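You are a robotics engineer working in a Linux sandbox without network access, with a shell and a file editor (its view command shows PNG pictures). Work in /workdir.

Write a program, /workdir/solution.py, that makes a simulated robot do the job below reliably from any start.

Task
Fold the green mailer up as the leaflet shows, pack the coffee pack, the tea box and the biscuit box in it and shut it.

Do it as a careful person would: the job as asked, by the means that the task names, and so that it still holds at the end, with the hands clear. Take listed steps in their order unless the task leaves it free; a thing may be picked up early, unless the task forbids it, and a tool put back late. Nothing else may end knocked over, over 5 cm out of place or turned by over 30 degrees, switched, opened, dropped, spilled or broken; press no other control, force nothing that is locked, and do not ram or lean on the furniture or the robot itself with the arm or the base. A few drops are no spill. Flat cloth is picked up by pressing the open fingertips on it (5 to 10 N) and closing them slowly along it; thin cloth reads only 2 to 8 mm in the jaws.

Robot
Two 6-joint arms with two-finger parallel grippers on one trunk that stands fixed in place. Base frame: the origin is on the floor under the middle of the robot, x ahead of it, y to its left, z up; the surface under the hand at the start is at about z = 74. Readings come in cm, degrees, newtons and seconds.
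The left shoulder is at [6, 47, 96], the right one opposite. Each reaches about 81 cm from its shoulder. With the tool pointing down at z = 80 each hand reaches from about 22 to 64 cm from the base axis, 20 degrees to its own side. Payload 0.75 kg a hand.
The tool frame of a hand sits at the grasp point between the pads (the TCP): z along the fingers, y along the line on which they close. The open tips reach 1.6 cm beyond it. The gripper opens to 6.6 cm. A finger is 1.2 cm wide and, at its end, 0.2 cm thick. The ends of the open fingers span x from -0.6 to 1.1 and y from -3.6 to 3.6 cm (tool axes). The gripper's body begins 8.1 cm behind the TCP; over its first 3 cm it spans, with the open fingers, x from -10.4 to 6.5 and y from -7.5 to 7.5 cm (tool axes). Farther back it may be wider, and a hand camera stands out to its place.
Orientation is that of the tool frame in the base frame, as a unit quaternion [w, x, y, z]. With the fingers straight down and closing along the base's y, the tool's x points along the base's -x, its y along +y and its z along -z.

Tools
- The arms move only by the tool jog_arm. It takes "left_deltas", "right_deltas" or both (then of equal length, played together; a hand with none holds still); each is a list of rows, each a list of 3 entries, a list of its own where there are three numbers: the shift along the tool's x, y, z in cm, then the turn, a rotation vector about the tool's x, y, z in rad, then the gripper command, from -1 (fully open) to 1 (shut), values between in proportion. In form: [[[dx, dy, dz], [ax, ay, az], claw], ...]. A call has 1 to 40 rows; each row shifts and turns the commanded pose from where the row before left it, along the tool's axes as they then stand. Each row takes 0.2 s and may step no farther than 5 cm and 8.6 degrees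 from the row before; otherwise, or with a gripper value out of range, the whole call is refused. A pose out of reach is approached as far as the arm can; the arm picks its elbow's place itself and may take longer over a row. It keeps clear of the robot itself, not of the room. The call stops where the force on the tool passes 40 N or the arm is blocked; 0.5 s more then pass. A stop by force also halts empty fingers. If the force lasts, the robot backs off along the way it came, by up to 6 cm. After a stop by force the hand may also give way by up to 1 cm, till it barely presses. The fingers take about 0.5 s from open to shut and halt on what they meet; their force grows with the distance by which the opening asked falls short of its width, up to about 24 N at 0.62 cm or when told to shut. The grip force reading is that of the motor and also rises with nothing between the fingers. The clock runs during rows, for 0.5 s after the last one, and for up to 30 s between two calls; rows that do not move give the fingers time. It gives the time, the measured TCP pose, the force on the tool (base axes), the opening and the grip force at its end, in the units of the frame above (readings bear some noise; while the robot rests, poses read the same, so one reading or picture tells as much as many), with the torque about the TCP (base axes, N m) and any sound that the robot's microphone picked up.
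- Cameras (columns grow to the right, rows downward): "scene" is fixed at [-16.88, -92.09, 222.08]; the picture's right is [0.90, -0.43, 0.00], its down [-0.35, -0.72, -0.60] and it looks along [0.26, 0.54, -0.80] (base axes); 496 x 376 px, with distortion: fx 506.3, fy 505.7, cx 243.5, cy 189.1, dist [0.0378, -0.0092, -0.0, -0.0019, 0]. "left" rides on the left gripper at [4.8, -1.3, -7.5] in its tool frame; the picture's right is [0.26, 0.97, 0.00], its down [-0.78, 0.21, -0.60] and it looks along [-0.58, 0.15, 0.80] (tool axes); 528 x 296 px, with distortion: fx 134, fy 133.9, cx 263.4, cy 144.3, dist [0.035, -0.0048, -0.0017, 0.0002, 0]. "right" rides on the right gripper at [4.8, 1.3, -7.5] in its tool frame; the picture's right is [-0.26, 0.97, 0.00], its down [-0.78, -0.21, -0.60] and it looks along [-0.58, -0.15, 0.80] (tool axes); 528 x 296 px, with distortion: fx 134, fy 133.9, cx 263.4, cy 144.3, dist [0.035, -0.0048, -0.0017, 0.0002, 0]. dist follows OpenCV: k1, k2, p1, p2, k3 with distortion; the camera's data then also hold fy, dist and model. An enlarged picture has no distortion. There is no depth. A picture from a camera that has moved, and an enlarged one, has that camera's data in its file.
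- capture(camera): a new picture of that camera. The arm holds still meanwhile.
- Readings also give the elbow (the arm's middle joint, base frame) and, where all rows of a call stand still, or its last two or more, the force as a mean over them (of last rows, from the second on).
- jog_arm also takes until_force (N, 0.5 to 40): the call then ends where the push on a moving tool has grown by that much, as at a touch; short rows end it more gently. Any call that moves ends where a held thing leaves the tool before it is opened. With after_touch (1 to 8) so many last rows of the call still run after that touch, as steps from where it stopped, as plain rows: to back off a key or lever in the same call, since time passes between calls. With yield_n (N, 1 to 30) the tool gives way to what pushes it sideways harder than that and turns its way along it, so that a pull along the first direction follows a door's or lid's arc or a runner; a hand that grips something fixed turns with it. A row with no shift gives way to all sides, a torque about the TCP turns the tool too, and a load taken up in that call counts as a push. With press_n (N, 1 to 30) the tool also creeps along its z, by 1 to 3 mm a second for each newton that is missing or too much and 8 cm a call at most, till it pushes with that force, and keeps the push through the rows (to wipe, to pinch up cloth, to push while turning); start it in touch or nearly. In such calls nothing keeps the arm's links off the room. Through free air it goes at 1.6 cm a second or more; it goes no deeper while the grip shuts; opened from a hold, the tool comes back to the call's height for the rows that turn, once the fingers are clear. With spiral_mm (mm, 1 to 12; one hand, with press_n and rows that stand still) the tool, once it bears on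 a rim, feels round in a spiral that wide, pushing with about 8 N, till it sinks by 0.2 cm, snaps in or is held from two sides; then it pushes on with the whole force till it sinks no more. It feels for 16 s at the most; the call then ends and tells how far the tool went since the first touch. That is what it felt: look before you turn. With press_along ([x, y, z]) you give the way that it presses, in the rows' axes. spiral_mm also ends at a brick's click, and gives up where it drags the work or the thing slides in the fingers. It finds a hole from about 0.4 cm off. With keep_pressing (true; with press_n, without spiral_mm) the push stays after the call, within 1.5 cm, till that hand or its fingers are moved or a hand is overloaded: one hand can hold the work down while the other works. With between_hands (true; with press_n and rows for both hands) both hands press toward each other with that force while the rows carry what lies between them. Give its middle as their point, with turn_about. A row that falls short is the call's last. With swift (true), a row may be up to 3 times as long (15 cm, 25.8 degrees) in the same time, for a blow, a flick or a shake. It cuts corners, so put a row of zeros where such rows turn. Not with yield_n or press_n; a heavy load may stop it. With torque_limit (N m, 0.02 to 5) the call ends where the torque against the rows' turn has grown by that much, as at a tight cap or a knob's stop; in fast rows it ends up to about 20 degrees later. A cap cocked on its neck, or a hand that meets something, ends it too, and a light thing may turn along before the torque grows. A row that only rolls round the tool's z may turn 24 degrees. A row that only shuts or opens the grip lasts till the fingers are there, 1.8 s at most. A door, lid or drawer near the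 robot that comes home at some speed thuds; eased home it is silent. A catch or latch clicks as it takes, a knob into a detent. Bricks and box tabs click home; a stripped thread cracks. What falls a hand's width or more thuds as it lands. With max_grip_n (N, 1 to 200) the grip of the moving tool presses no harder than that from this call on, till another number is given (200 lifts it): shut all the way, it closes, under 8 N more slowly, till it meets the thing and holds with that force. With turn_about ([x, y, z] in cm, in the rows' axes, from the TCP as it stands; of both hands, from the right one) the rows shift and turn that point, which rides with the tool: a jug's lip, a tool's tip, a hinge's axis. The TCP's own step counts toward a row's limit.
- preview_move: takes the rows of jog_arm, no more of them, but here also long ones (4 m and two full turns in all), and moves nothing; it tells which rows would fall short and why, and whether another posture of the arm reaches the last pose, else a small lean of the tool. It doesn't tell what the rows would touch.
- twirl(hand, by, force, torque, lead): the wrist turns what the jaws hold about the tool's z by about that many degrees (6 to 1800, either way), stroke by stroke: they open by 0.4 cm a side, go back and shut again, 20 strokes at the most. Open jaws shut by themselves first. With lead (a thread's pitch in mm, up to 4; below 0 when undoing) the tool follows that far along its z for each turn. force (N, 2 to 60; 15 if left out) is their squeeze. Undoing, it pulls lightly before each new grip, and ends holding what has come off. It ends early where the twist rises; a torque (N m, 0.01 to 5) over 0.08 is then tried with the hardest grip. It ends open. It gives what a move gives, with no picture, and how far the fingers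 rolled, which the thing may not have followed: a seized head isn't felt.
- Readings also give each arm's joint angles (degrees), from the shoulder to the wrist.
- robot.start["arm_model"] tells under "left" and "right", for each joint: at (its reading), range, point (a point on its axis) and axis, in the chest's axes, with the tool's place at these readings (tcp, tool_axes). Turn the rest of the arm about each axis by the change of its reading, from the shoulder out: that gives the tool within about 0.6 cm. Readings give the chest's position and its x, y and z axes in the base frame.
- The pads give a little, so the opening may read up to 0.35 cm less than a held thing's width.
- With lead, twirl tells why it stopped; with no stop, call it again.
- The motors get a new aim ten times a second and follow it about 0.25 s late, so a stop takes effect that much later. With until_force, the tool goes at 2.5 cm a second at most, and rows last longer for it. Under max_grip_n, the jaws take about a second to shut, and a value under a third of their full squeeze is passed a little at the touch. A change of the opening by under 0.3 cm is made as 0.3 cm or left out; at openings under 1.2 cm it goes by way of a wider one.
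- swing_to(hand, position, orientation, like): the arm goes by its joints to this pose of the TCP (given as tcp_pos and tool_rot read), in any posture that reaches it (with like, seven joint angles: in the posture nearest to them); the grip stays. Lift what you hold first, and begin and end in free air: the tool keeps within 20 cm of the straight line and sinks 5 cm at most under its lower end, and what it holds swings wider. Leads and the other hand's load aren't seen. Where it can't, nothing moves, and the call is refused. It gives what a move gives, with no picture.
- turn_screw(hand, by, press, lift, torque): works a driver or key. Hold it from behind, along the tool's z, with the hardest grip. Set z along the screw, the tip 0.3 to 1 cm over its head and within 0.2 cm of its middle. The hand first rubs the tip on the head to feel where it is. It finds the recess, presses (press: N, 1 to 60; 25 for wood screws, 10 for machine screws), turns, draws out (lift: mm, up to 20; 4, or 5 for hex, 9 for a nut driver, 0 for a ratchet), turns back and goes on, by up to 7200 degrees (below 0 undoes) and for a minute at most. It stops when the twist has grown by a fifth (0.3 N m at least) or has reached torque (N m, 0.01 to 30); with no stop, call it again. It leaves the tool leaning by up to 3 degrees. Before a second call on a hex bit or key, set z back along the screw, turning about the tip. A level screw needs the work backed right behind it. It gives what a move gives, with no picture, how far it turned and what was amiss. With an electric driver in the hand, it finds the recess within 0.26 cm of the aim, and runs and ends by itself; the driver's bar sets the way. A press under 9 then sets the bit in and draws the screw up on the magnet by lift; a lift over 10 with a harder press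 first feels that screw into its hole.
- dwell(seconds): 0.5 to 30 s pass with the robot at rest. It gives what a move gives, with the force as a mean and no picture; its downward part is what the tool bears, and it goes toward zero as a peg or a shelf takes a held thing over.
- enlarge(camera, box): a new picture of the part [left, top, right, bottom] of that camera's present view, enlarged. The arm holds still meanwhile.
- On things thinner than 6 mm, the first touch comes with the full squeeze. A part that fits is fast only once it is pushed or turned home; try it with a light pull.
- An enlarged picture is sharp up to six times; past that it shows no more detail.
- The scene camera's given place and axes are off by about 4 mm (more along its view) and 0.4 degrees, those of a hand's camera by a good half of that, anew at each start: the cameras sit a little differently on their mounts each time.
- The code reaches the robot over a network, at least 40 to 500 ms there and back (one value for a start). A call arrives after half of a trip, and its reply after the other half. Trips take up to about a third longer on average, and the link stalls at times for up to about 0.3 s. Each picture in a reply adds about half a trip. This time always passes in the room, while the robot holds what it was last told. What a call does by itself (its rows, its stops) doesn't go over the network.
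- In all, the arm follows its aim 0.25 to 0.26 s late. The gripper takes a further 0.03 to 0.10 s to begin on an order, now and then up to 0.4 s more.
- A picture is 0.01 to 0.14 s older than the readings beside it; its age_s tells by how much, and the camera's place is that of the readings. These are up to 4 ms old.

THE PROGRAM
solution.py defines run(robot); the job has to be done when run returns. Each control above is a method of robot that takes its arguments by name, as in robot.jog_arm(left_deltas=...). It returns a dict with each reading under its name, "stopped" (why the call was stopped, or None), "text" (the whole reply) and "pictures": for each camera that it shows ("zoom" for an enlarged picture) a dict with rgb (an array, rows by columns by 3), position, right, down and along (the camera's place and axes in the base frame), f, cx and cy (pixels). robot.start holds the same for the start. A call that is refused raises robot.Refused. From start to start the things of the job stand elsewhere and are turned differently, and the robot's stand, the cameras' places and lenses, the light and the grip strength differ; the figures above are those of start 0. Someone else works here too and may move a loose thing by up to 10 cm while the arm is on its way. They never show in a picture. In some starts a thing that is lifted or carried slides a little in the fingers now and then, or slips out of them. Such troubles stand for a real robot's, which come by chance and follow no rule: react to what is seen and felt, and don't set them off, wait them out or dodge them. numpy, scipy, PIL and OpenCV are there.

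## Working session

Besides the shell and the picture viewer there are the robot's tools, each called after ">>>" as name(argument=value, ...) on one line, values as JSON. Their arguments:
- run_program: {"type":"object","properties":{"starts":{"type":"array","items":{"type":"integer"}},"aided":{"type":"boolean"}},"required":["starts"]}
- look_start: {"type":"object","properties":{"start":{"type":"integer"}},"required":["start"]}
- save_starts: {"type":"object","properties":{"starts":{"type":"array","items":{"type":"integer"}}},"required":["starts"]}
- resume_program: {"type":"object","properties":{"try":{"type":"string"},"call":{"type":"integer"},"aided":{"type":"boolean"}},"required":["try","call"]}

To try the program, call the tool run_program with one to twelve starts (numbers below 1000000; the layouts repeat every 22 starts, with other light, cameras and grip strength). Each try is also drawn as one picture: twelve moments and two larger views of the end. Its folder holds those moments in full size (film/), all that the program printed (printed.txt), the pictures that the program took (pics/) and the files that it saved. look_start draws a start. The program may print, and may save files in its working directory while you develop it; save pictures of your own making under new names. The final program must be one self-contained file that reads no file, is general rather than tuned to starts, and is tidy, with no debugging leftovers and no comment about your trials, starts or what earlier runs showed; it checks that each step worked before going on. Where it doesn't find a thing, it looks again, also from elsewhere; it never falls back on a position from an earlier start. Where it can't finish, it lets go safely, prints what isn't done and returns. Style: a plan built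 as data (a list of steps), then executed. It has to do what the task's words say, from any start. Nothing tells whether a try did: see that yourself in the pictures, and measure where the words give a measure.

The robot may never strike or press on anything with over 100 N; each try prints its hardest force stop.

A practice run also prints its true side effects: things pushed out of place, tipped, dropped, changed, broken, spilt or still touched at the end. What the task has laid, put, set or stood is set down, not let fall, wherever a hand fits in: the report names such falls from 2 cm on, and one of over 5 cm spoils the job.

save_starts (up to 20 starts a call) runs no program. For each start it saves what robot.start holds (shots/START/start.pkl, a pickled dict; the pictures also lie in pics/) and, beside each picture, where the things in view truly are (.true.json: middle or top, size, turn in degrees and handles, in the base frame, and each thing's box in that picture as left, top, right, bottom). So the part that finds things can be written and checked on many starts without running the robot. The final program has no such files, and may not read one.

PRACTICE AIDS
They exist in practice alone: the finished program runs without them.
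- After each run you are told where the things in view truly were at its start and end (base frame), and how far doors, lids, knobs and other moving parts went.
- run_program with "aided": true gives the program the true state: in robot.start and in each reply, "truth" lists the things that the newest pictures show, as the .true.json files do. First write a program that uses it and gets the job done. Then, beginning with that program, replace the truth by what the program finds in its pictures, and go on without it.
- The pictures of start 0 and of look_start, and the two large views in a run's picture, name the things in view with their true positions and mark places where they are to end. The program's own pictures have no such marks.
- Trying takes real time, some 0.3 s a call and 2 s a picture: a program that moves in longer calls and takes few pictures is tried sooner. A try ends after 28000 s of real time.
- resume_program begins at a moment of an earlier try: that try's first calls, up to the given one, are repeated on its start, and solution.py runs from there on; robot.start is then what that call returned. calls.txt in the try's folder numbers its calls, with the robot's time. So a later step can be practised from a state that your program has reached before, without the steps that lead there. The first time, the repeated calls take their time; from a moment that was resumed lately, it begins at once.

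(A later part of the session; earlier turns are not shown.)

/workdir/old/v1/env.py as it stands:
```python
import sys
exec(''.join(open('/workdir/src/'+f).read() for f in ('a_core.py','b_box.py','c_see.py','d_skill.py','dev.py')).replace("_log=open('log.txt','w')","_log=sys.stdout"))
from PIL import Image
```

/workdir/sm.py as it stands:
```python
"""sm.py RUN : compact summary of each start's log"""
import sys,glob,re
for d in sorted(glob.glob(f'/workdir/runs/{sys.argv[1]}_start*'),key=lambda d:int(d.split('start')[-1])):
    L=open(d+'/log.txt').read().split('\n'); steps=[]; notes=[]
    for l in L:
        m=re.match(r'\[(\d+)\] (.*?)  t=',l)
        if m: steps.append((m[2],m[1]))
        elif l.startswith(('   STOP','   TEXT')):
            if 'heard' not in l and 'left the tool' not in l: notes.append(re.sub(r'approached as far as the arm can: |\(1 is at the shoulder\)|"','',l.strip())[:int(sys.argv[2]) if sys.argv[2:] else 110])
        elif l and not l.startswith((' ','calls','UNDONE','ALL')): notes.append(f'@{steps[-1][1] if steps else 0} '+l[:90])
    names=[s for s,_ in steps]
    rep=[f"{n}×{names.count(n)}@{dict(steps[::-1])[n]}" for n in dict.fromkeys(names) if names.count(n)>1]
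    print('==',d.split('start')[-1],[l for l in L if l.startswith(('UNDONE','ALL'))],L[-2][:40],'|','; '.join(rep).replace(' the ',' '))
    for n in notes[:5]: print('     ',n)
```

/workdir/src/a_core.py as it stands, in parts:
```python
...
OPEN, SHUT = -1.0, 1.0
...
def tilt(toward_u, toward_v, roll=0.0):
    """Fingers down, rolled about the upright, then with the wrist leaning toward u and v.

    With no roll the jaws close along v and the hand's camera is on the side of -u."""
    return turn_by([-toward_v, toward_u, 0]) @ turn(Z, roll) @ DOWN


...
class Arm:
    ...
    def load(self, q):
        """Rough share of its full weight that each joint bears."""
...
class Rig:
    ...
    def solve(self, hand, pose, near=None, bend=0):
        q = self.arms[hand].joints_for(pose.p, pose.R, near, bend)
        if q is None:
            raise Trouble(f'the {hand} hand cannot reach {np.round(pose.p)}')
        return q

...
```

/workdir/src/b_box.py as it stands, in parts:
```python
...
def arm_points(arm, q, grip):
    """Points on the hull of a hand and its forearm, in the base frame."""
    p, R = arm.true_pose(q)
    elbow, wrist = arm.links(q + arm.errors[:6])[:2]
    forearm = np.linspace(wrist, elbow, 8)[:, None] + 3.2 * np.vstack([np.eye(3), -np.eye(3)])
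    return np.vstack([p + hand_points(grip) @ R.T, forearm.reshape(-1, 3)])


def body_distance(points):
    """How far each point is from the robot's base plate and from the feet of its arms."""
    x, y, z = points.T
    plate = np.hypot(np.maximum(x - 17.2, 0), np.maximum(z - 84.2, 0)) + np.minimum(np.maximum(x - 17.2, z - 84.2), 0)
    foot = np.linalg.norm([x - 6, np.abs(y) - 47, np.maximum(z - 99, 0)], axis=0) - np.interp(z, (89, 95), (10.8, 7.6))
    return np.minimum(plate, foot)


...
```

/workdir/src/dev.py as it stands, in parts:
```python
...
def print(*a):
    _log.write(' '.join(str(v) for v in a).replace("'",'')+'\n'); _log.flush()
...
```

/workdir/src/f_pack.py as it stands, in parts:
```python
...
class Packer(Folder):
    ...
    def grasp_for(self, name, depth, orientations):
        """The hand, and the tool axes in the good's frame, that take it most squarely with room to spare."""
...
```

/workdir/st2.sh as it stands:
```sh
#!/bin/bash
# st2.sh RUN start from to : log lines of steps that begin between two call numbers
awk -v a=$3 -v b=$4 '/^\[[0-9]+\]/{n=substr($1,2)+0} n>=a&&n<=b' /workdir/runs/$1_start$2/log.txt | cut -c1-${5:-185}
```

>>> run_program(starts=[17,18,19,22,23,27,31,9], aided=true)

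```text
start 17: the program ran to its end; ended at 1681 s after 648 calls; force stops 0; side effects: none; picture: runs/082_start17/film.png
truly, at the start (base frame, cm): green mailer middle [33.9, 3.7, 74.1], turned -54.0 degrees; coffee pack middle [33.8, 44.2, 75.6], turned 26.0 degrees; green mailer inside top [34.2, 4.0, 74.3], turned -54.0 degrees; tea box middle [34.6, 33.2, 75.5], turned -93.0 degrees; biscuit box middle [24.6, -39.2, 75.3], turned 66.0 degrees; green mailer left lid wing middle [42.2, 23.9, 74.1], turned to 0.0 degrees (shut 90.0, open 0.0); green mailer left back ear middle [33.9, 19.4, 74.1], turned to 0.0 degrees (shut 90.0, open 0.0); green mailer front wall middle [26.4, -1.7, 74.1], turned to 0.0 degrees (shut 90.0, open 0.0); green mailer right front ear middle [33.9, -12.0, 74.1], turned to -0.0 degrees (shut 90.0, open 0.0); green mailer lid middle [48.9, 14.5, 74.1], turned to -0.0 degrees (shut 90.0, open 0.0); green mailer tuck flap middle [56.0, 19.6, 74.1], turned to -0.0 degrees (shut 90.0, open 0.0); green mailer left inner wall middle [22.0, 20.3, 74.1], turned to 0.0 degrees (shut 90.0, open 0.0); green mailer left wall top middle [24.0, 17.5, 74.1], turned to 0.0 degrees (shut 90.0, open 0.0); green mailer right outer wall middle [41.8, -7.2, 74.1], turned to 0.0 degrees (shut 90.0, open 0.0); green mailer left outer wall middle [26.0, 14.7, 74.1], turned to 0.0 degrees (shut 90.0, open 0.0); green mailer right wall top middle [43.8, -10.0, 74.1], turned to 0.0 degrees (shut 90.0, open 0.0)
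truly, at the end (base frame, cm): green mailer middle [37.0, -2.2, 74.1], turned -97.0 degrees; green mailer right wall top middle [35.8, -12.2, 80.4], turned to 93.7 degrees (shut 90.0, open 0.0); green mailer right outer wall middle [35.8, -12.5, 77.3], turned to 89.6 degrees (shut 90.0, open 0.0); green mailer right lid wing middle [35.9, -11.4, 77.9], turned to 88.9 degrees (shut 90.0, open 0.0); green mailer right inner wall middle [35.8, -11.8, 77.3], turned to 85.8 degrees (shut 90.0, open 0.0)
truly, parts that move: green mailer left lid wing turns from 90 (shut) to 0 (open) degrees: 0 at the start, -12.9 to 90.8 on the way, 88.9 at the end; green mailer left back ear turns from 90 (shut) to 0 (open) degrees: 0 at the start, -74.8 to 151.9 on the way, 89.5 at the end; green mailer front wall turns from 90 (shut) to 0 (open) degrees: 0 at the start, 0 to 127.5 on the way, 89.2 at the end; green mailer right front ear turns from 90 (shut) to 0 (open) degrees: -0 at the start, -0 to 154.2 on the way, 89.5 at the end; green mailer lid turns from 90 (shut) to 0 (open) degrees: -0 at the start, -51.3 to 91 on the way, 91 at the end; green mailer tuck flap turns from 90 (shut) to 0 (open) degrees: -0 at the start, -1.1 to 113.4 on the way, 88.6 at the end; green mailer left inner wall turns from 90 (shut) to 0 (open) degrees: 0 at the start, 0 to 109.7 on the way, 85.5 at the end; green mailer left wall top turns from 90 (shut) to 0 (open) degrees: 0 at the start, -0.6 to 97.9 on the way, 94 at the end

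start 18: the program ran to its end; ended at 325 s after 135 calls; force stops 1, the hardest at 48 N; side effects: none; picture: runs/082_start18/film.png
truly, at the start (base frame, cm): green mailer middle [33.8, -3.8, 74.1], turned -118.0 degrees; coffee pack middle [21.8, 31.3, 75.6], turned -8.0 degrees; green mailer inside top [34.1, -4.0, 74.3], turned -118.0 degrees; tea box middle [41.9, 29.5, 75.5], turned 116.0 degrees; biscuit box middle [41.2, -31.8, 75.3], turned 48.0 degrees; green mailer left inner wall middle [43.5, 14.1, 74.1], turned to 0.0 degrees (shut 90.0, open 0.0); green mailer back wall middle [42.0, -8.3, 74.1], turned to -0.0 degrees (shut 90.0, open 0.0); green mailer right outer wall middle [27.4, -15.7, 74.1], turned to 0.0 degrees (shut 90.0, open 0.0); green mailer left wall top middle [41.9, 11.1, 74.1], turned to 0.0 degrees (shut 90.0, open 0.0); green mailer right back ear middle [35.8, -19.4, 74.1], turned to 0.0 degrees (shut 90.0, open 0.0); green mailer front wall middle [25.6, 0.6, 74.1], turned to 0.0 degrees (shut 90.0, open 0.0); green mailer right wall top middle [25.7, -18.8, 74.1], turned to 0.0 degrees (shut 90.0, open 0.0); green mailer left front ear middle [31.8, 11.7, 74.1], turned to -0.0 degrees (shut 90.0, open 0.0); green mailer right front ear middle [19.7, -10.7, 74.1], turned to -0.0 degrees (shut 90.0, open 0.0); green mailer left outer wall middle [40.2, 8.0, 74.1], turned to 0.0 degrees (shut 90.0, open 0.0); green mailer lid middle [50.0, -12.6, 74.1], turned to -0.0 degrees (shut 90.0, open 0.0)
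truly, at the end (base frame, cm): green mailer middle [33.8, -3.8, 74.1], turned -118.0 degrees; coffee pack middle [21.3, 39.7, 75.6], turned -7.0 degrees; green mailer inside top [34.1, -4.0, 74.3], turned -118.0 degrees; tea box middle [42.0, 38.8, 75.5], turned 90.0 degrees; biscuit box middle [41.3, -39.2, 75.3], turned 90.0 degrees; green mailer right inner wall middle [24.1, -21.8, 74.1], turned to 0.0 degrees (shut 90.0, open 0.0); green mailer right wall top middle [25.7, -18.8, 74.1], turned to 0.0 degrees (shut 90.0, open 0.0); green mailer right back ear middle [35.8, -19.4, 74.1], turned to 0.0 degrees (shut 90.0, open 0.0); green mailer right outer wall middle [27.4, -15.7, 74.1], turned to 0.0 degrees (shut 90.0, open 0.0); green mailer right lid wing middle [44.6, -22.8, 74.1], turned to 0.0 degrees (shut 90.0, open 0.0)
truly, parts that move: green mailer left inner wall turns from 90 (shut) to 0 (open) degrees: 0 at the start, 0 to 0 on the way, 0 at the end; green mailer back wall turns from 90 (shut) to 0 (open) degrees: -0 at the start, -0 to -0 on the way, -0 at the end; green mailer right outer wall turns from 90 (shut) to 0 (open) degrees: 0 at the start, 0 to 0 on the way, 0 at the end; green mailer left wall top turns from 90 (shut) to 0 (open) degrees: 0 at the start, 0 to 0 on the way, 0 at the end; green mailer right back ear turns from 90 (shut) to 0 (open) degrees: 0 at the start, 0 to 0 on the way, 0 at the end; green mailer front wall turns from 90 (shut) to 0 (open) degrees: 0 at the start, 0 to 0 on the way, 0 at the end; green mailer right wall top turns from 90 (shut) to 0 (open) degrees: 0 at the start, 0 to 0 on the way, 0 at the end; green mailer left front ear turns from 90 (shut) to 0 (open) degrees: -0 at the start, -0 to -0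 on the way, -0 at the end

start 19: the program ran to its end; ended at 1521 s after 630 calls; force stops 0; side effects: none; picture: runs/082_start19/film.png
truly, at the start (base frame, cm): green mailer middle [32.6, 5.3, 74.1], turned -91.0 degrees; coffee pack middle [50.0, 27.7, 75.6], turned 28.0 degrees; green mailer inside top [33.0, 5.3, 74.3], turned -91.0 degrees; tea box middle [35.7, 44.2, 75.5], turned -127.0 degrees; biscuit box middle [29.7, -29.8, 75.3], turned 4.0 degrees; green mailer right outer wall middle [32.3, -8.2, 74.1], turned to 0.0 degrees (shut 90.0, open 0.0); green mailer right wall top middle [32.3, -11.7, 74.1], turned to 0.0 degrees (shut 90.0, open 0.0); green mailer right back ear middle [41.5, -7.6, 74.1], turned to 0.0 degrees (shut 90.0, open 0.0); green mailer right inner wall middle [32.2, -15.1, 74.1], turned to 0.0 degrees (shut 90.0, open 0.0); green mailer right front ear middle [23.2, -7.3, 74.1], turned to -0.0 degrees (shut 90.0, open 0.0); green mailer back wall middle [41.9, 5.1, 74.1], turned to -0.0 degrees (shut 90.0, open 0.0); green mailer right lid wing middle [50.9, -6.6, 74.1], turned to 0.0 degrees (shut 90.0, open 0.0); green mailer front wall middle [23.3, 5.5, 74.1], turned to 0.0 degrees (shut 90.0, open 0.0); green mailer left inner wall middle [33.0, 25.7, 74.1], turned to 0.0 degrees (shut 90.0, open 0.0); green mailer left wall top middle [32.9, 22.3, 74.1], turned to 0.0 degrees (shut 90.0, open 0.0); green mailer lid middle [51.0, 5.0, 74.1], turned to -0.0 degrees (shut 90.0, open 0.0)
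truly, at the end (base frame, cm): green mailer right wall top middle [35.5, -12.9, 80.4], turned to 93.9 degrees (shut 90.0, open 0.0); green mailer right outer wall middle [35.5, -13.2, 77.3], turned to 89.6 degrees (shut 90.0, open 0.0); green mailer right lid wing middle [35.7, -12.1, 77.9], turned to 89.0 degrees (shut 90.0, open 0.0); green mailer right inner wall middle [35.6, -12.5, 77.3], turned to 85.5 degrees (shut 90.0, open 0.0)
truly, parts that move: green mailer right outer wall turns from 90 (shut) to 0 (open) degrees: 0 at the start, 0 to 90.4 on the way, 89.6 at the end; green mailer right wall top turns from 90 (shut) to 0 (open) degrees: 0 at the start, -0.5 to 99.3 on the way, 93.9 at the end; green mailer right back ear turns from 90 (shut) to 0 (open) degrees: 0 at the start, -74.5 to 150.3 on the way, 89.6 at the end; green mailer right inner wall turns from 90 (shut) to 0 (open) degrees: 0 at the start, 0 to 109.8 on the way, 85.5 at the end; green mailer right front ear turns from 90 (shut) to 0 (open) degrees: -0 at the start, -0 to 156.8 on the way, 89.5 at the end; green mailer back wall turns from 90 (shut) to 0 (open) degrees: -0 at the start, -0.8 to 161 on the way, 91.2 at the end; green mailer right lid wing turns from 90 (shut) to 0 (open) degrees: 0 at the start, -8.3 to 92.6 on the way, 89 at the end; green mailer front wall turns from 90 (shut) to 0 (open) degrees: 0 at the start, 0 to 131.4 on the way, 89.2 at the end

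start 22: the program ran to its end; ended at 1590 s after 681 calls; force stops 0; side effects: none; picture: runs/082_start22/film.png
truly, at the start (base frame, cm): green mailer middle [29.9, 0.9, 74.1], turned -100.0 degrees; coffee pack middle [25.1, 29.6, 75.6], turned 113.0 degrees; green mailer inside top [30.3, 0.8, 74.3], turned -100.0 degrees; tea box middle [41.2, 30.8, 75.5], turned 127.0 degrees; biscuit box middle [28.6, -34.8, 75.3], turned 3.0 degrees; green mailer left inner wall middle [33.5, 21.0, 74.1], turned to 0.0 degrees (shut 90.0, open 0.0); green mailer left wall top middle [32.9, 17.6, 74.1], turned to 0.0 degrees (shut 90.0, open 0.0); green mailer right outer wall middle [27.5, -12.4, 74.1], turned to 0.0 degrees (shut 90.0, open 0.0); green mailer left back ear middle [41.2, 11.8, 74.1], turned to 0.0 degrees (shut 90.0, open 0.0); green mailer front wall middle [20.8, 2.5, 74.1], turned to 0.0 degrees (shut 90.0, open 0.0); green mailer right wall top middle [26.9, -15.8, 74.1], turned to 0.0 degrees (shut 90.0, open 0.0); green mailer back wall middle [39.1, -0.8, 74.1], turned to -0.0 degrees (shut 90.0, open 0.0); green mailer right front ear middle [18.6, -10.0, 74.1], turned to -0.0 degrees (shut 90.0, open 0.0); green mailer left outer wall middle [32.3, 14.2, 74.1], turned to 0.0 degrees (shut 90.0, open 0.0); green mailer right back ear middle [36.6, -13.3, 74.1], turned to 0.0 degrees (shut 90.0, open 0.0); green mailer right inner wall middle [26.3, -19.2, 74.1], turned to 0.0 degrees (shut 90.0, open 0.0)
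truly, at the end (base frame, cm): green mailer right wall top middle [35.0, -12.6, 80.4], turned to 94.7 degrees (shut 90.0, open 0.0); green mailer right outer wall middle [35.0, -12.9, 77.3], turned to 89.6 degrees (shut 90.0, open 0.0); green mailer right lid wing middle [35.2, -11.8, 77.9], turned to 89.0 degrees (shut 90.0, open 0.0); green mailer right inner wall middle [35.1, -12.2, 77.3], turned to 84.6 degrees (shut 90.0, open 0.0)
truly, parts that move: green mailer left inner wall turns from 90 (shut) to 0 (open) degrees: 0 at the start, 0 to 103.2 on the way, 84.5 at the end; green mailer left wall top turns from 90 (shut) to 0 (open) degrees: 0 at the start, -0.6 to 98.4 on the way, 94.8 at the end; green mailer right outer wall turns from 90 (shut) to 0 (open) degrees: 0 at the start, 0 to 90.4 on the way, 89.6 at the end; green mailer left back ear turns from 90 (shut) to 0 (open) degrees: 0 at the start, -76 to 147.9 on the way, 89.5 at the end; green mailer front wall turns from 90 (shut) to 0 (open) degrees: 0 at the start, 0 to 129 on the way, 89.2 at the end; green mailer right wall top turns from 90 (shut) to 0 (open) degrees: 0 at the start, -0.3 to 99.5 on the way, 94.7 at the end; green mailer back wall turns from 90 (shut) to 0 (open) degrees: -0 at the start, -0.7 to 161.5 on the way, 91.2 at the end; green mailer right front ear turns from 90 (shut) to 0 (open) degrees: -0 at the start, -0 to 151.5 on the way, 89.5 at the end

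start 23: the program ran to its end; ended at 1599 s after 625 calls; force stops 0; side effects: none; picture: runs/082_start23/film.png
truly, at the start (base frame, cm): green mailer middle [34.7, -2.2, 74.1], turned -111.0 degrees; coffee pack middle [42.4, 42.9, 75.6], turned -16.0 degrees; green mailer inside top [35.1, -2.3, 74.3], turned -111.0 degrees; tea box middle [48.8, 25.9, 75.5], turned -111.0 degrees; biscuit box middle [29.6, -35.9, 75.3], turned 163.0 degrees; green mailer left inner wall middle [42.1, 16.9, 74.1], turned to 0.0 degrees (shut 90.0, open 0.0); green mailer left wall top middle [40.8, 13.7, 74.1], turned to 0.0 degrees (shut 90.0, open 0.0); green mailer left outer wall middle [39.6, 10.4, 74.1], turned to 0.0 degrees (shut 90.0, open 0.0); green mailer left front ear middle [30.7, 13.0, 74.1], turned to -0.0 degrees (shut 90.0, open 0.0); green mailer left back ear middle [47.8, 6.4, 74.1], turned to 0.0 degrees (shut 90.0, open 0.0); green mailer right outer wall middle [29.8, -14.7, 74.1], turned to 0.0 degrees (shut 90.0, open 0.0); green mailer right wall top middle [28.5, -18.0, 74.1], turned to 0.0 degrees (shut 90.0, open 0.0); green mailer right back ear middle [38.6, -17.4, 74.1], turned to 0.0 degrees (shut 90.0, open 0.0); green mailer right inner wall middle [27.3, -21.2, 74.1], turned to 0.0 degrees (shut 90.0, open 0.0); green mailer right front ear middle [21.5, -10.7, 74.1], turned to -0.0 degrees (shut 90.0, open 0.0); green mailer left lid wing middle [56.1, 1.9, 74.1], turned to 0.0 degrees (shut 90.0, open 0.0)
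truly, at the end (base frame, cm): green mailer middle [36.9, -3.2, 74.1], turned -96.0 degrees; green mailer right wall top middle [35.8, -13.2, 80.4], turned to 94.7 degrees (shut 90.0, open 0.0); green mailer right outer wall middle [35.8, -13.5, 77.3], turned to 89.6 degrees (shut 90.0, open 0.0); green mailer right lid wing middle [35.9, -12.4, 77.9], turned to 89.0 degrees (shut 90.0, open 0.0); green mailer right inner wall middle [35.8, -12.8, 77.3], turned to 84.6 degrees (shut 90.0, open 0.0)
truly, parts that move: green mailer left inner wall turns from 90 (shut) to 0 (open) degrees: 0 at the start, 0 to 110.1 on the way, 85.7 at the end; green mailer left wall top turns from 90 (shut) to 0 (open) degrees: 0 at the start, -0.6 to 99 on the way, 93.8 at the end; green mailer left outer wall turns from 90 (shut) to 0 (open) degrees: 0 at the start, -0.1 to 90.4 on the way, 89.6 at the end; green mailer left front ear turns from 90 (shut) to 0 (open) degrees: -0 at the start, -0 to 150.4 on the way, 89.5 at the end; green mailer left back ear turns from 90 (shut) to 0 (open) degrees: 0 at the start, -76.2 to 154.6 on the way, 89.5 at the end; green mailer right outer wall turns from 90 (shut) to 0 (open) degrees: 0 at the start, 0 to 90.4 on the way, 89.6 at the end; green mailer right wall top turns from 90 (shut) to 0 (open) degrees: 0 at the start, -0.6 to 99.7 on the way, 94.7 at the end; green mailer right back ear turns from 90 (shut) to 0 (open) degrees: 0 at the start, -76.2 to 148.3 on the way, 89.6 at the end

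start 27: the program ran to its end; ended at 1692 s after 668 calls; force stops 0; side effects: none; picture: runs/082_start27/film.png
truly, at the start (base frame, cm): green mailer middle [28.8, 5.4, 74.1], turned -80.0 degrees; coffee pack middle [33.4, 35.1, 75.6], turned -163.0 degrees; green mailer inside top [29.2, 5.5, 74.3], turned -80.0 degrees; tea box middle [45.6, 30.5, 75.5], turned -164.0 degrees; biscuit box middle [27.5, -37.1, 75.3], turned -123.0 degrees; green mailer right back ear middle [40.0, -5.6, 74.1], turned to 0.0 degrees (shut 90.0, open 0.0); green mailer left lid wing middle [45.1, 20.0, 74.1], turned to 0.0 degrees (shut 90.0, open 0.0); green mailer right outer wall middle [31.1, -7.9, 74.1], turned to 0.0 degrees (shut 90.0, open 0.0); green mailer right wall top middle [31.7, -11.3, 74.1], turned to 0.0 degrees (shut 90.0, open 0.0); green mailer right inner wall middle [32.3, -14.7, 74.1], turned to 0.0 degrees (shut 90.0, open 0.0); green mailer left back ear middle [35.7, 19.5, 74.1], turned to 0.0 degrees (shut 90.0, open 0.0); green mailer back wall middle [38.0, 7.0, 74.1], turned to -0.0 degrees (shut 90.0, open 0.0); green mailer right lid wing middle [49.1, -2.8, 74.1], turned to 0.0 degrees (shut 90.0, open 0.0); green mailer right front ear middle [22.0, -8.7, 74.1], turned to -0.0 degrees (shut 90.0, open 0.0); green mailer left inner wall middle [25.4, 25.6, 74.1], turned to 0.0 degrees (shut 90.0, open 0.0); green mailer left wall top middle [25.9, 22.2, 74.1], turned to 0.0 degrees (shut 90.0, open 0.0)
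truly, at the end (base frame, cm): green mailer middle [36.2, -2.4, 74.1], turned -97.0 degrees; green mailer right wall top middle [35.0, -12.3, 80.4], turned to 94.0 degrees (shut 90.0, open 0.0); green mailer right outer wall middle [35.0, -12.7, 77.3], turned to 89.6 degrees (shut 90.0, open 0.0); green mailer right lid wing middle [35.2, -11.6, 77.9], turned to 88.9 degrees (shut 90.0, open 0.0); green mailer right inner wall middle [35.1, -12.0, 77.3], turned to 85.5 degrees (shut 90.0, open 0.0)
truly, parts that move: green mailer right back ear turns from 90 (shut) to 0 (open) degrees: 0 at the start, -73.1 to 149.2 on the way, 89.6 at the end; green mailer left lid wing turns from 90 (shut) to 0 (open) degrees: 0 at the start, -11.3 to 90.9 on the way, 89 at the end; green mailer right outer wall turns from 90 (shut) to 0 (open) degrees: 0 at the start, 0 to 90.4 on the way, 89.6 at the end; green mailer right wall top turns from 90 (shut) to 0 (open) degrees: 0 at the start, -0.4 to 99.6 on the way, 94 at the end; green mailer right inner wall turns from 90 (shut) to 0 (open) degrees: 0 at the start, 0 to 109.8 on the way, 85.5 at the end; green mailer left back ear turns from 90 (shut) to 0 (open) degrees: 0 at the start, -73.1 to 146.8 on the way, 89.6 at the end; green mailer back wall turns from 90 (shut) to 0 (open) degrees: -0 at the start, -0.7 to 160.6 on the way, 91.2 at the end; green mailer right lid wing turns from 90 (shut) to 0 (open) degrees: 0 at the start, -8 to 91 on the way, 88.9 at the end

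start 31: the program ran to its end; ended at 717 s after 273 calls; force stops 0; side effects: none; picture: runs/082_start31/film.png
truly, at the start (base frame, cm): green mailer middle [32.1, 9.1, 74.1], turned -117.0 degrees; coffee pack middle [30.6, 45.2, 75.6], turned 71.0 degrees; green mailer inside top [32.4, 9.0, 74.3], turned -117.0 degrees; tea box middle [50.6, 34.3, 75.5], turned -74.0 degrees; biscuit box middle [43.5, -33.0, 75.3], turned 13.0 degrees; green mailer right outer wall middle [26.0, -2.9, 74.1], turned to 0.0 degrees (shut 90.0, open 0.0); green mailer right wall top middle [24.5, -6.0, 74.1], turned to 0.0 degrees (shut 90.0, open 0.0); green mailer right back ear middle [34.6, -6.4, 74.1], turned to 0.0 degrees (shut 90.0, open 0.0); green mailer right inner wall middle [22.9, -9.1, 74.1], turned to 0.0 degrees (shut 90.0, open 0.0); green mailer right front ear middle [18.2, 1.9, 74.1], turned to -0.0 degrees (shut 90.0, open 0.0); green mailer back wall middle [40.4, 5.0, 74.1], turned to -0.0 degrees (shut 90.0, open 0.0); green mailer front wall middle [23.8, 13.3, 74.1], turned to 0.0 degrees (shut 90.0, open 0.0); green mailer right lid wing middle [43.5, -9.5, 74.1], turned to 0.0 degrees (shut 90.0, open 0.0); green mailer left inner wall middle [41.3, 27.4, 74.1], turned to 0.0 degrees (shut 90.0, open 0.0); green mailer left front ear middle [29.6, 24.6, 74.1], turned to -0.0 degrees (shut 90.0, open 0.0); green mailer left wall top middle [39.7, 24.3, 74.1], turned to 0.0 degrees (shut 90.0, open 0.0)
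truly, at the end (base frame, cm): green mailer middle [47.2, -3.1, 74.1], turned -77.0 degrees; coffee pack middle [30.6, 45.2, 75.6], turned 71.0 degrees; green mailer inside top [47.6, -3.0, 74.3], turned -77.0 degrees; tea box middle [49.9, 38.9, 75.5], turned -90.0 degrees; biscuit box middle [51.6, -39.2, 75.3], turned -91.0 degrees; green mailer front wall middle [39.6, -4.8, 76.8], turned to 58.1 degrees (shut 90.0, open 0.0); green mailer left front ear middle [36.7, 7.6, 76.7], turned to 0.1 degrees (shut 90.0, open 0.0); green mailer left outer wall middle [44.1, 10.1, 74.1], turned to -0.0 degrees (shut 90.0, open 0.0); green mailer back wall middle [53.2, -1.7, 77.3], turned to 90.0 degrees (shut 90.0, open 0.0); green mailer left wall top middle [43.3, 13.5, 74.2], turned to 1.1 degrees (shut 90.0, open 0.0); green mailer lid middle [53.2, -1.7, 86.4], turned to 0.0 degrees (shut 90.0, open 0.0); green mailer right front ear middle [42.5, -17.2, 76.7], turned to 0.0 degrees (shut 90.0, open 0.0); green mailer left lid wing middle [50.5, 9.6, 86.5], turned to 0.2 degrees (shut 90.0, open 0.0); green mailer left back ear middle [52.3, 10.4, 77.2], turned to -42.8 degrees (shut 90.0, open 0.0); green mailer left inner wall middle [42.5, 16.8, 74.2], turned to 0.3 degrees (shut 90.0, open 0.0); green mailer right inner wall middle [51.8, -23.0, 74.2], turned to 0.4 degrees (shut 90.0, open 0.0)
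truly, parts that move: green mailer right outer wall turns from 90 (shut) to 0 (open) degrees: 0 at the start, 0 to 2.2 on the way, 0 at the end; green mailer right wall top turns from 90 (shut) to 0 (open) degrees: 0 at the start, -0.5 to 0.2 on the way, 0.2 at the end; green mailer right back ear turns from 90 (shut) to 0 (open) degrees: 0 at the start, -75.7 to 0.1 on the way, -42.7 at the end; green mailer right inner wall turns from 90 (shut) to 0 (open) degrees: 0 at the start, 0 to 0.5 on the way, 0.4 at the end; green mailer right front ear turns from 90 (shut) to 0 (open) degrees: -0 at the start, -0 to -0 on the way, 0 at the end; green mailer back wall turns from 90 (shut) to 0 (open) degrees: -0 at the start, -0.8 to 161.4 on the way, 90 at the end; green mailer front wall turns from 90 (shut) to 0 (open) degrees: 0 at the start, 0 to 100.5 on the way, 58.1 at the end; green mailer right lid wing turns from 90 (shut) to 0 (open) degrees: 0 at the start, 0 to 51.9 on the way, 24.6 at the end

start 9: the program ran to its end; ended at 1511 s after 629 calls; force stops 1, the hardest at 40 N; side effects: none; picture: runs/082_start9/film.png
truly, at the start (base frame, cm): green mailer middle [32.1, 9.2, 74.1], turned -117.0 degrees; coffee pack middle [30.6, 45.2, 75.6], turned 71.0 degrees; green mailer inside top [32.4, 9.0, 74.3], turned -117.0 degrees; tea box middle [50.5, 34.3, 75.5], turned -74.0 degrees; biscuit box middle [43.6, -33.0, 75.3], turned 13.0 degrees; green mailer right outer wall middle [26.0, -2.9, 74.1], turned to 0.0 degrees (shut 90.0, open 0.0); green mailer right wall top middle [24.5, -6.0, 74.1], turned to 0.0 degrees (shut 90.0, open 0.0); green mailer right back ear middle [34.6, -6.3, 74.1], turned to 0.0 degrees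 (shut 90.0, open 0.0); green mailer right inner wall middle [22.9, -9.1, 74.1], turned to 0.0 degrees (shut 90.0, open 0.0); green mailer right front ear middle [18.2, 1.9, 74.1], turned to -0.0 degrees (shut 90.0, open 0.0); green mailer back wall middle [40.4, 5.0, 74.1], turned to -0.0 degrees (shut 90.0, open 0.0); green mailer front wall middle [23.8, 13.3, 74.1], turned to 0.0 degrees (shut 90.0, open 0.0); green mailer left inner wall middle [41.2, 27.4, 74.1], turned to 0.0 degrees (shut 90.0, open 0.0); green mailer left wall top middle [39.7, 24.3, 74.1], turned to 0.0 degrees (shut 90.0, open 0.0); green mailer right lid wing middle [43.5, -9.5, 74.1], turned to 0.0 degrees (shut 90.0, open 0.0); green mailer left outer wall middle [38.1, 21.2, 74.1], turned to 0.0 degrees (shut 90.0, open 0.0)
truly, at the end (base frame, cm): green mailer right wall top middle [36.4, -13.1, 80.4], turned to 94.0 degrees (shut 90.0, open 0.0); green mailer right outer wall middle [36.4, -13.4, 77.3], turned to 89.6 degrees (shut 90.0, open 0.0); green mailer right lid wing middle [36.5, -12.3, 77.9], turned to 88.9 degrees (shut 90.0, open 0.0); green mailer right inner wall middle [36.4, -12.7, 77.3], turned to 85.4 degrees (shut 90.0, open 0.0)
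truly, parts that move: green mailer right outer wall turns from 90 (shut) to 0 (open) degrees: 0 at the start, 0 to 90.4 on the way, 89.6 at the end; green mailer right wall top turns from 90 (shut) to 0 (open) degrees: 0 at the start, -0.6 to 98.9 on the way, 94 at the end; green mailer right back ear turns from 90 (shut) to 0 (open) degrees: 0 at the start, -76.5 to 146.9 on the way, 89.6 at the end; green mailer right inner wall turns from 90 (shut) to 0 (open) degrees: 0 at the start, 0 to 110.1 on the way, 85.4 at the end; green mailer right front ear turns from 90 (shut) to 0 (open) degrees: -0 at the start, -0 to 153.4 on the way, 89.5 at the end; green mailer back wall turns from 90 (shut) to 0 (open) degrees: -0 at the start, -0.7 to 161.7 on the way, 91.1 at the end; green mailer front wall turns from 90 (shut) to 0 (open) degrees: 0 at the start, 0 to 129.2 on the way, 89.3 at the end; green mailer left inner wall turns from 90 (shut) to 0 (open) degrees: 0 at the start, 0 to 109.9 on the way, 84.6 at the end
```

```bash
cd /workdir; python3 sm.py 082 | cut -c1-300; ./st2.sh 082 18 80 140 170; ./st2.sh 082 31 160 280 170
```

```text
== 9 ['ALL DONE'] calls 629 pics 184 real 1660 cpu 224 | push blank outward×2@180
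      STOP 186 stopped in row 6 (right hand): the force on the tool passed its limit at 40 N (t
      @180 push the blank outward: an arm was stopped: stopped in row 6 (right hand): the force on th
== 17 ['ALL DONE'] calls 648 pics 188 real 1807 cpu 228 | lift right wing×3@102
== 18 ['UNDONE set the coffee pack aside'] calls 135 pics 48 real 442 cpu 79 | set coffee pack aside×4@84
      @84 set the coffee pack aside: the coffee pack is not in the jaws
      @84 looking: the left hand cannot reach [51.  9. 97.]
      @95 set the coffee pack aside: the coffee pack is not in the jaws
      @95 looking: the left hand cannot reach [51.  9. 97.]
      STOP 118 stopped in row 5 (left hand): the force on the tool passed its limit at 48 N (th
== 19 ['ALL DONE'] calls 630 pics 182 real 1660 cpu 221 | lift right wing×2@101
== 22 ['ALL DONE'] calls 681 pics 201 real 1722 cpu 238 | lift right wing×2@128; leave room for a wing beside coffee pack×2@534
== 23 ['ALL DONE'] calls 625 pics 184 real 1725 cpu 223 | leave room for a wing beside coffee pack×2@478
== 27 ['ALL DONE'] calls 668 pics 197 real 1789 cpu 235 | lay blank straight×2@101; lift right wing×2@133
== 31 ['UNDONE fold the right back ear in'] calls 273 pics 93 real 832 cpu 126 | lift right wing×2@111; fold right back ear in×4@242
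      @242 fold the right back ear in: the left hand cannot reach [38. -0. 79.]
      @252 fold the right back ear in: the left hand cannot reach [38.  0. 79.]
      @258 fold the right back ear in: the left hand cannot reach [38.  0. 79.]
      @264 fold the right back ear in: the left hand cannot reach [38.  0. 79.]
      @264 clearing the hands: the left hand cannot reach [39.  0. 79.]
[84] set the coffee pack aside  t=218
   good #89 cof 2 [ 21.8  31.4 262.5] 0.97 err [-0.41  0.01  0.5 ] 
   good #91 cof 1 [ 21.8  31.3 260.6] 0.98 err [-0.35 -0.02 -1.4 ] 
set the coffee pack aside: the coffee pack is not in the jaws
looking: the left hand cannot reach [51.  9. 97.]
[95] set the coffee pack aside  t=246
   good #99 cof 2 [ 21.5  31.4 264. ] 0.98 err [-0.46  0.11  1.  ] 
   good #101 cof 1 [ 21.4  31.2 441.8] 0.99 err [-0.55 -0.04 -1.2 ] 
set the coffee pack aside: the coffee pack is not in the jaws
looking: the left hand cannot reach [51.  9. 97.]
[105] set the coffee pack aside  t=271
   good #109 cof 2 [ 21.3  31.3 442.1] 0.88 err [-0.45  0.08 -0.9 ] 
   good #111 cof 1 [ 21.2  39.9 444.2] 1.0 err [-0.51  0.19  1.2 ] 
   good #115 cof 2 [ 21.2  39.7 442.7] 0.98 err [-0.51 -0.06 -0.3 ] 
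   good #117 cof 1 [ 21.2  39.7 443.3] 1.0 err [-0.6  -0.06  0.3 ] 
   STOP 118 stopped in row 5 (left hand): the force on the tool passed its limit at 48 N (th
set the coffee pack aside: an arm was stopped: stopped in row 5 (left hand): the force on the tool passed its limit at 48 N (the readings are from after the stop); the co
looking: the left hand cannot reach [51.  9. 97.]
[120] set the coffee pack aside  t=298
   good #127 cof 2 [ 21.3  39.6 441.8] 0.98 err [-0.52 -0.12 -1.2 ] 
   good #129 cof 1 [ 21.3  39.7 443. ] 1.0 err [-0.58 -0.06  0.  ] 
set the coffee pack aside: the coffee pack is not in the jaws
looking: the left hand cannot reach [51.  9. 97.]
UNDONE set the coffee pack aside
calls 135 pics 48 real 442 cpu 79
[175] raise the back wall  t=414
   look #208 [31.1 -0.6 -3. ]  err [ 0.05 -0.02 -0.42] [0.99, 0.98, 0.99, 0.98, 0.99]  BW=99 LBE=-46/-43 RBE=-37/-43
[208] push the blank outward  t=533
   look #224 [43.3 -2.   0.2]  err [ 0.06  0.   -0.2 ] [0.99, 0.99, 0.99, 0.98, 0.99] 
[224] raise the front wall  t=569
   off #230 r tip [-1.36  3.53  4.75] d [-0.54  0.71  0.58] F [-10.  -8.   5.] gap 3.39
   look #242 [47.3 -3.  13.2]  err [-0.01  0.06 -0.19] [0.99, 0.98, 1.0, 0.98, 0.94]  FW=59 BW=90
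[242] fold the right back ear in  t=632
fold the right back ear in: the left hand cannot reach [38. -0. 79.]
   look #252 [47.3 -3.  13.2]  err [ 0.01  0.07 -0.18] [0.99, 0.98, 0.94] 
[252] fold the right back ear in  t=663
fold the right back ear in: the left hand cannot reach [38.  0. 79.]
   look #258 [47.3 -3.  13.2]  err [ 0.    0.09 -0.2 ] [0.99, 0.98, 0.94] 
[258] fold the right back ear in  t=678
fold the right back ear in: the left hand cannot reach [38.  0. 79.]
   look #264 [47.3 -3.  13.2]  err [ 0.01  0.09 -0.2 ] [0.99, 0.98, 0.94] 
[264] fold the right back ear in  t=694
fold the right back ear in: the left hand cannot reach [38.  0. 79.]
   look #270 [47.3 -3.  13.2]  err [ 0.01  0.08 -0.2 ] [0.99, 0.98, 0.94] 
clearing the hands: the left hand cannot reach [39.  0. 79.]
UNDONE fold the right back ear in
calls 273 pics 93 real 832 cpu 126
```

```bash
cd /workdir && sed -n '88,96p;110,120p' runs/082_start18/calls.txt | tr '\n' ';'; echo; grep -A1 "STOP 118" runs/082_start18/log.txt | cut -c1-400; ls runs/082_start18/pics | tail -50 | grep png | tr '\n' ' '; ls runs/082_start18/film; cat > x5.py <<'E'
exec(open('/workdir/env.py').read())
for f in ('082_start18/state_084','082_start18/state_095','082_start18/state_105','082_start18/state_120','081_start13/state_089','081_start13/state_109'):
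    job=load(f'/workdir/runs/{f}.pkl')[0]; n='coffee pack'
    hand,axes=job.grasp_for(n,1.9,[tilt(*by) for by in product((0, 15, -15), (0, 10, -10, 18, -18, 26, -26))]); g=job.goods[n]
    pose=g.pose((0,0,g.size[2]-1.9),axes,OPEN); q=job.rig.solve(hand,pose); P=arm_points(job.rig.arms[hand],q,OPEN); d=body_distance(P); i=d.argmin()
    print(f,g.place,'z',pose.R[:,2],'x',pose.R[:,0],'q',q.round(),'body',d.min().round(1),(P[i]-pose.p)@pose.R,job.rig.arms[hand].errors[:6])
E
python3 x5.py
```

```text
88 230.8 s jog_arm;89 231.2 s capture;90 234.9 s jog_arm;91 235.3 s capture;92 238.5 s jog_arm;93 241.8 s jog_arm;94 243.5 s jog_arm;95 246.0 s jog_arm;96 247.8 s jog_arm;110 280.3 s jog_arm;111 280.7 s capture;112 283.9 s jog_arm;113 284.2 s capture;114 286.4 s jog_arm;115 286.8 s capture;116 290.3 s jog_arm;117 290.7 s capture;118 293.5 s jog_arm;119 295.2 s jog_arm;120 297.8 s jog_arm;
   STOP 118 stopped in row 5 (left hand): the force on the tool passed its limit at 48 N (th
set the coffee pack aside: an arm was stopped: stopped in row 5 (left hand): the force on the tool passed its limit at 48 N (the readings are from after the stop); the commanded pose is now the measured one
065_left.png 068_left.png 080_left.png 082_left.png 086_right.png 088_right.png 091_right.png 103_right.png 106_right.png 110_left.png 112_left.png 114_left.png 121_left.png 123_left.png 126_left.png 132_left.png 135_left.png 137_left.png 139_left.png 141_left.png 143_left.png 152_left.png 154_left.png 157_left.png 163_zoom.png 00_0s.png
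01_19s.png
02_31s.png
03_55s.png
04_72s.png
05_89s.png
06_140s.png
07_169s.png
08_205s.png
09_242s.png
10_277s.png
11_325s.png
082_start18/state_084 [ 21.75  31.66 264.  ] z [-0.46 -0.2  -0.87] x [ 0.04  0.97 -0.25] q [ 23.  21. 137.  32.  47. -99.] body 1.5 [ 0.2 -3.4  1.6] [ 0.37  0.11 -0.22 -2.47  0.67  1.32]
082_start18/state_095 [ 21.75  31.35 262.5 ] z [-0.46 -0.19 -0.87] x [ 0.07  0.97 -0.25] q [ 24.  21. 136.  31.  47. -99.] body 1.5 [-2.3 -5.9 -3.5] [ 0.37  0.11 -0.22 -2.47  0.67  1.32]
082_start18/state_105 [ 21.5   31.35 444.  ] z [-0.46 -0.2  -0.87] x [-0.04 -0.97  0.25] q [ 23.  21. 137.  32.  47.  81.] body 1.3 [0.2 3.4 1.6] [ 0.37  0.11 -0.22 -2.47  0.67  1.32]
082_start18/state_120 [ 21.25  39.68 442.7 ] z [-0.46 -0.19 -0.87] x [-0.07 -0.97  0.25] q [  6.  19. 142.  21.  47.  71.] body 1.0 [0.2 3.4 1.6] [ 0.37  0.11 -0.22 -2.47  0.67  1.32]
081_start13/state_089 [ 21.72  34.06 278.2 ] z [-0.46  0.19 -0.87] x [-0.08  0.96  0.25] q [ 34.  24. 130.   6.  54. -55.] body 1.5 [ 0.2 -3.4  1.6] [-0.19  0.33  0.16  1.37  1.27  0.79]
081_start13/state_109 [ 22.03  33.81 277.2 ] z [-0.43 -0.05 -0.9 ] x [-0.13  0.99 -0.  ] q [ 26.  20. 136.  17.  47. -74.] body 1.6 [ 1.6 -5.9 -3.5] [-0.19  0.33  0.16  1.37  1.27  0.79]
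```

View /workdir/runs/082_start18/film.png

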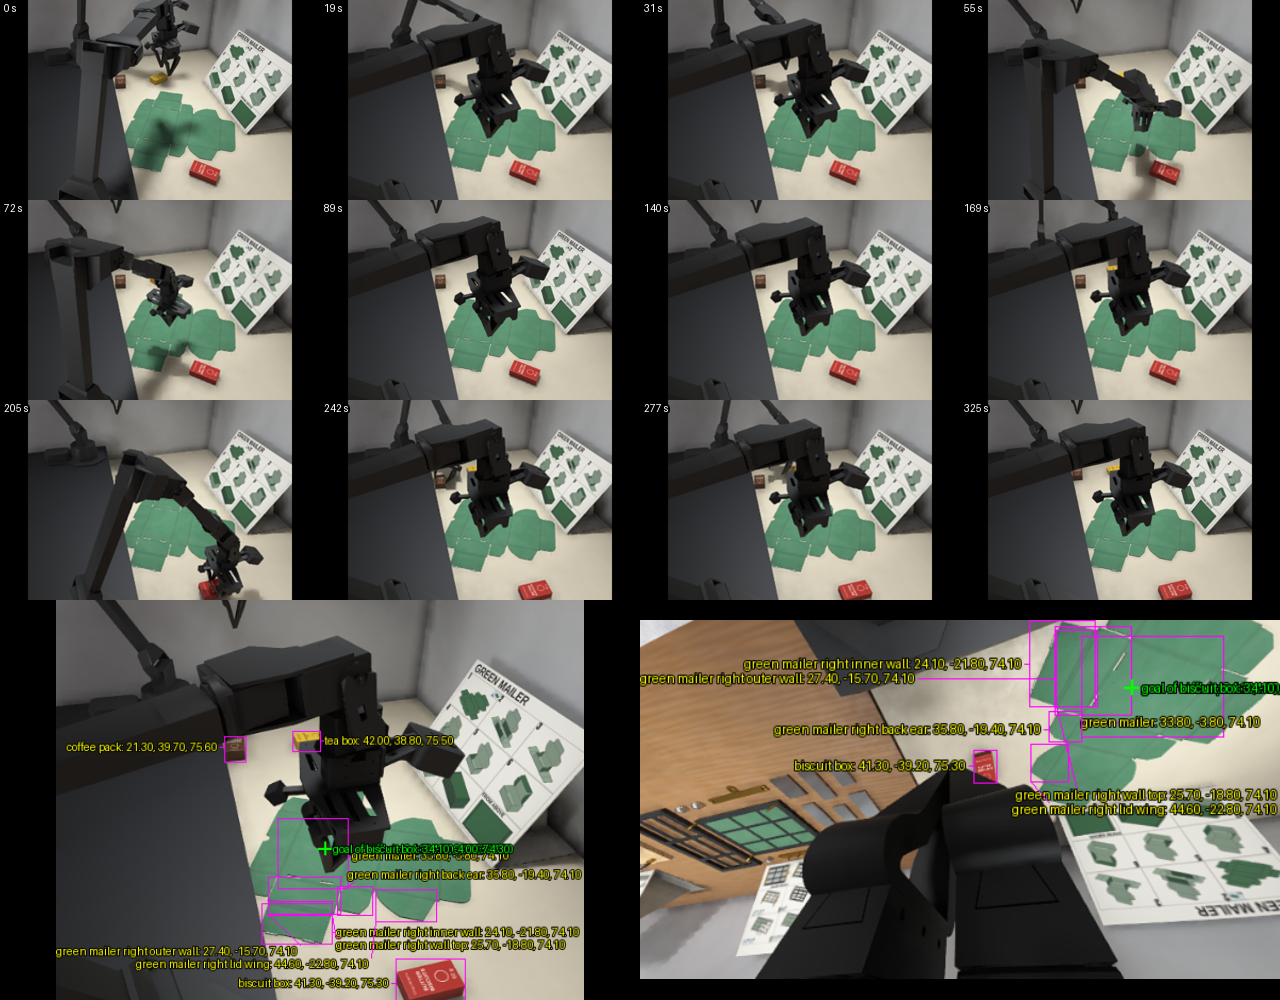

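```bash
cd /workdir && for r in runs/080_* runs/081_* runs/082_*; do echo "${r:5} $(awk '/^\[/{on=($0~/push the blank|raise the front/)} on&&/look #/{match($0,/\[[^]]*\]/); printf "%s ", substr($0,RSTART,RLENGTH); if(match($0,/FW=[0-9\/]*/)) printf "%s ",substr($0,RSTART,RLENGTH)} on&&/off #/{match($0,/ [lr] tip/); a=substr($0,RSTART+1,1); match($0,/F \[[^]]*\]/); printf "%s%s ",a, substr($0,RSTART+2,RLENGTH-2)}' $r/log.txt | sed 's/  */ /g')"; done; grep -B3 -A8 "STOP 186" runs/082_start9/log.txt | cut -c1-200
```

```text
080_start2 [43.3 -1.5 0.1] r[-9. -6. 5.] [44.2 -1.8 2.9] FW=74 
080_start3 [43.1 -1.5 0.1] r[-8. -7. 4.] [43.5 -1.6 1.4] FW=79/76 
080_start4 [43.2 -1.6 0.4] [43.4 -1.7 1.1] FW=80/78 
080_start6 l[-6. 9. 10.] r[-2. -4. 3.] [30.8 -1. -3.8] [43.1 -1.7 0.2] r[ -9. -10. 4.] [43.8 -1.9 2. ] FW=77 
080_start7 [43. -1.5 -0.9] r[-8. -6. 4.] [43.4 -1.6 0.5] FW=76/74 
080_start8 [31.8 -1.3 -1.6] [43.4 -2. 0. ] r[-9. -8. 4.] [43.6 -2.3 -0.2] FW=78/76 
081_start10 [43.3 -2. -0. ] FW=9/14 r[-9. -9. 4.] [43.7 -2.2 1.1] FW=78/76 
081_start11 [43.3 -1.5 0.2] r[-9. -8. 3.] [43.5 -1.5 0.7] FW=81/79 
081_start12 [43.1 -2. -0. ] r[-8. -7. 3.] [43.3 -2.1 0.3] FW=78 
081_start13 [43.2 -1.5 -0.8] [43.9 -1.7 2. ] FW=76 
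081_start14 [43.4 -1.8 -0.4] r[-8. -6. 4.] [43.7 -2. 0.7] FW=78/75 
081_start15 [43. -1.8 0.3] r[-9. -6. 3.] [43.3 -1.9 0.9] FW=79/77 
081_start16 [43. -1.6 -0.2] r[-8. -6. 4.] [43.3 -1.8 0.7] FW=76/74 
081_start9 [43.1 -1.7 -0.6] r[-8. -6. 4.] [43.3 -1.7 -0.4] FW=77 
082_start17 [43.1 -1.8 -0.6] r[-8. -6. 4.] [43.4 -2. 0.1] FW=77 
082_start18 
082_start19 r[-14. -4. 12.] [43. -1.6 -1. ] r[-8. -7. 4.] [43.2 -1.6 -0.8] FW=79 
082_start22 [43.2 -2. 0.5] r[-9. -8. 4.] [43.4 -2.1 1.1] FW=78 
082_start23 [43.4 -1.8 -0.2] r[-9. -9. 3.] [43.8 -2. 0.4] FW=81/78 
082_start27 [42.9 -2.3 0.6] r[-10. -7. 2.] [43.4 -2.6 1.4] FW=76 
082_start31 [43.3 -2. 0.2] r[-10. -8. 5.] [47.3 -3. 13.2] FW=59 
082_start9 [33. -0.3 -5.4] [43.3 -1.9 0.2] r[-9. -7. 3.] [43.3 -1.9 0.4] FW=78 
[147] raise the back wall  t=306
   look #180 [31.2 -0.6 -3. ]  err [ 0.04  0.06 -0.55] [0.99, 0.99, 0.99, 0.99, 0.98]  BW=100/(162) LBE=-42 RBE=-43
[180] push the blank outward  t=414
   STOP 186 stopped in row 6 (right hand): the force on the tool passed its limit at 40 N (t
push the blank outward: an arm was stopped: stopped in row 6 (right hand): the force on the tool passed its limit at 40 N (the readings are from after the stop); the commanded pose is now the measured
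   look #201 [33.  -0.3 -5.4]  err [0.04 0.12 0.08] [0.99, 0.99, 0.99, 0.98, 0.99] 
[201] push the blank outward  t=448
   look #217 [43.3 -1.9  0.2]  err [ 0.04  0.1  -0.33] [0.99, 0.99, 0.99, 0.99, 0.99] 
[217] raise the front wall  t=474
   off #223 r tip [-1.51  3.71  4.63] d [-0.68  0.88  0.46] F [-9. -7.  3.] gap 3.35
   look #235 [43.3 -1.9  0.4]  err [ 0.03  0.11 -0.11] [0.99, 0.99, 0.99, 0.98, 0.98]  FW=78 BW=90
[235] fold the right back ear in  t=532
```

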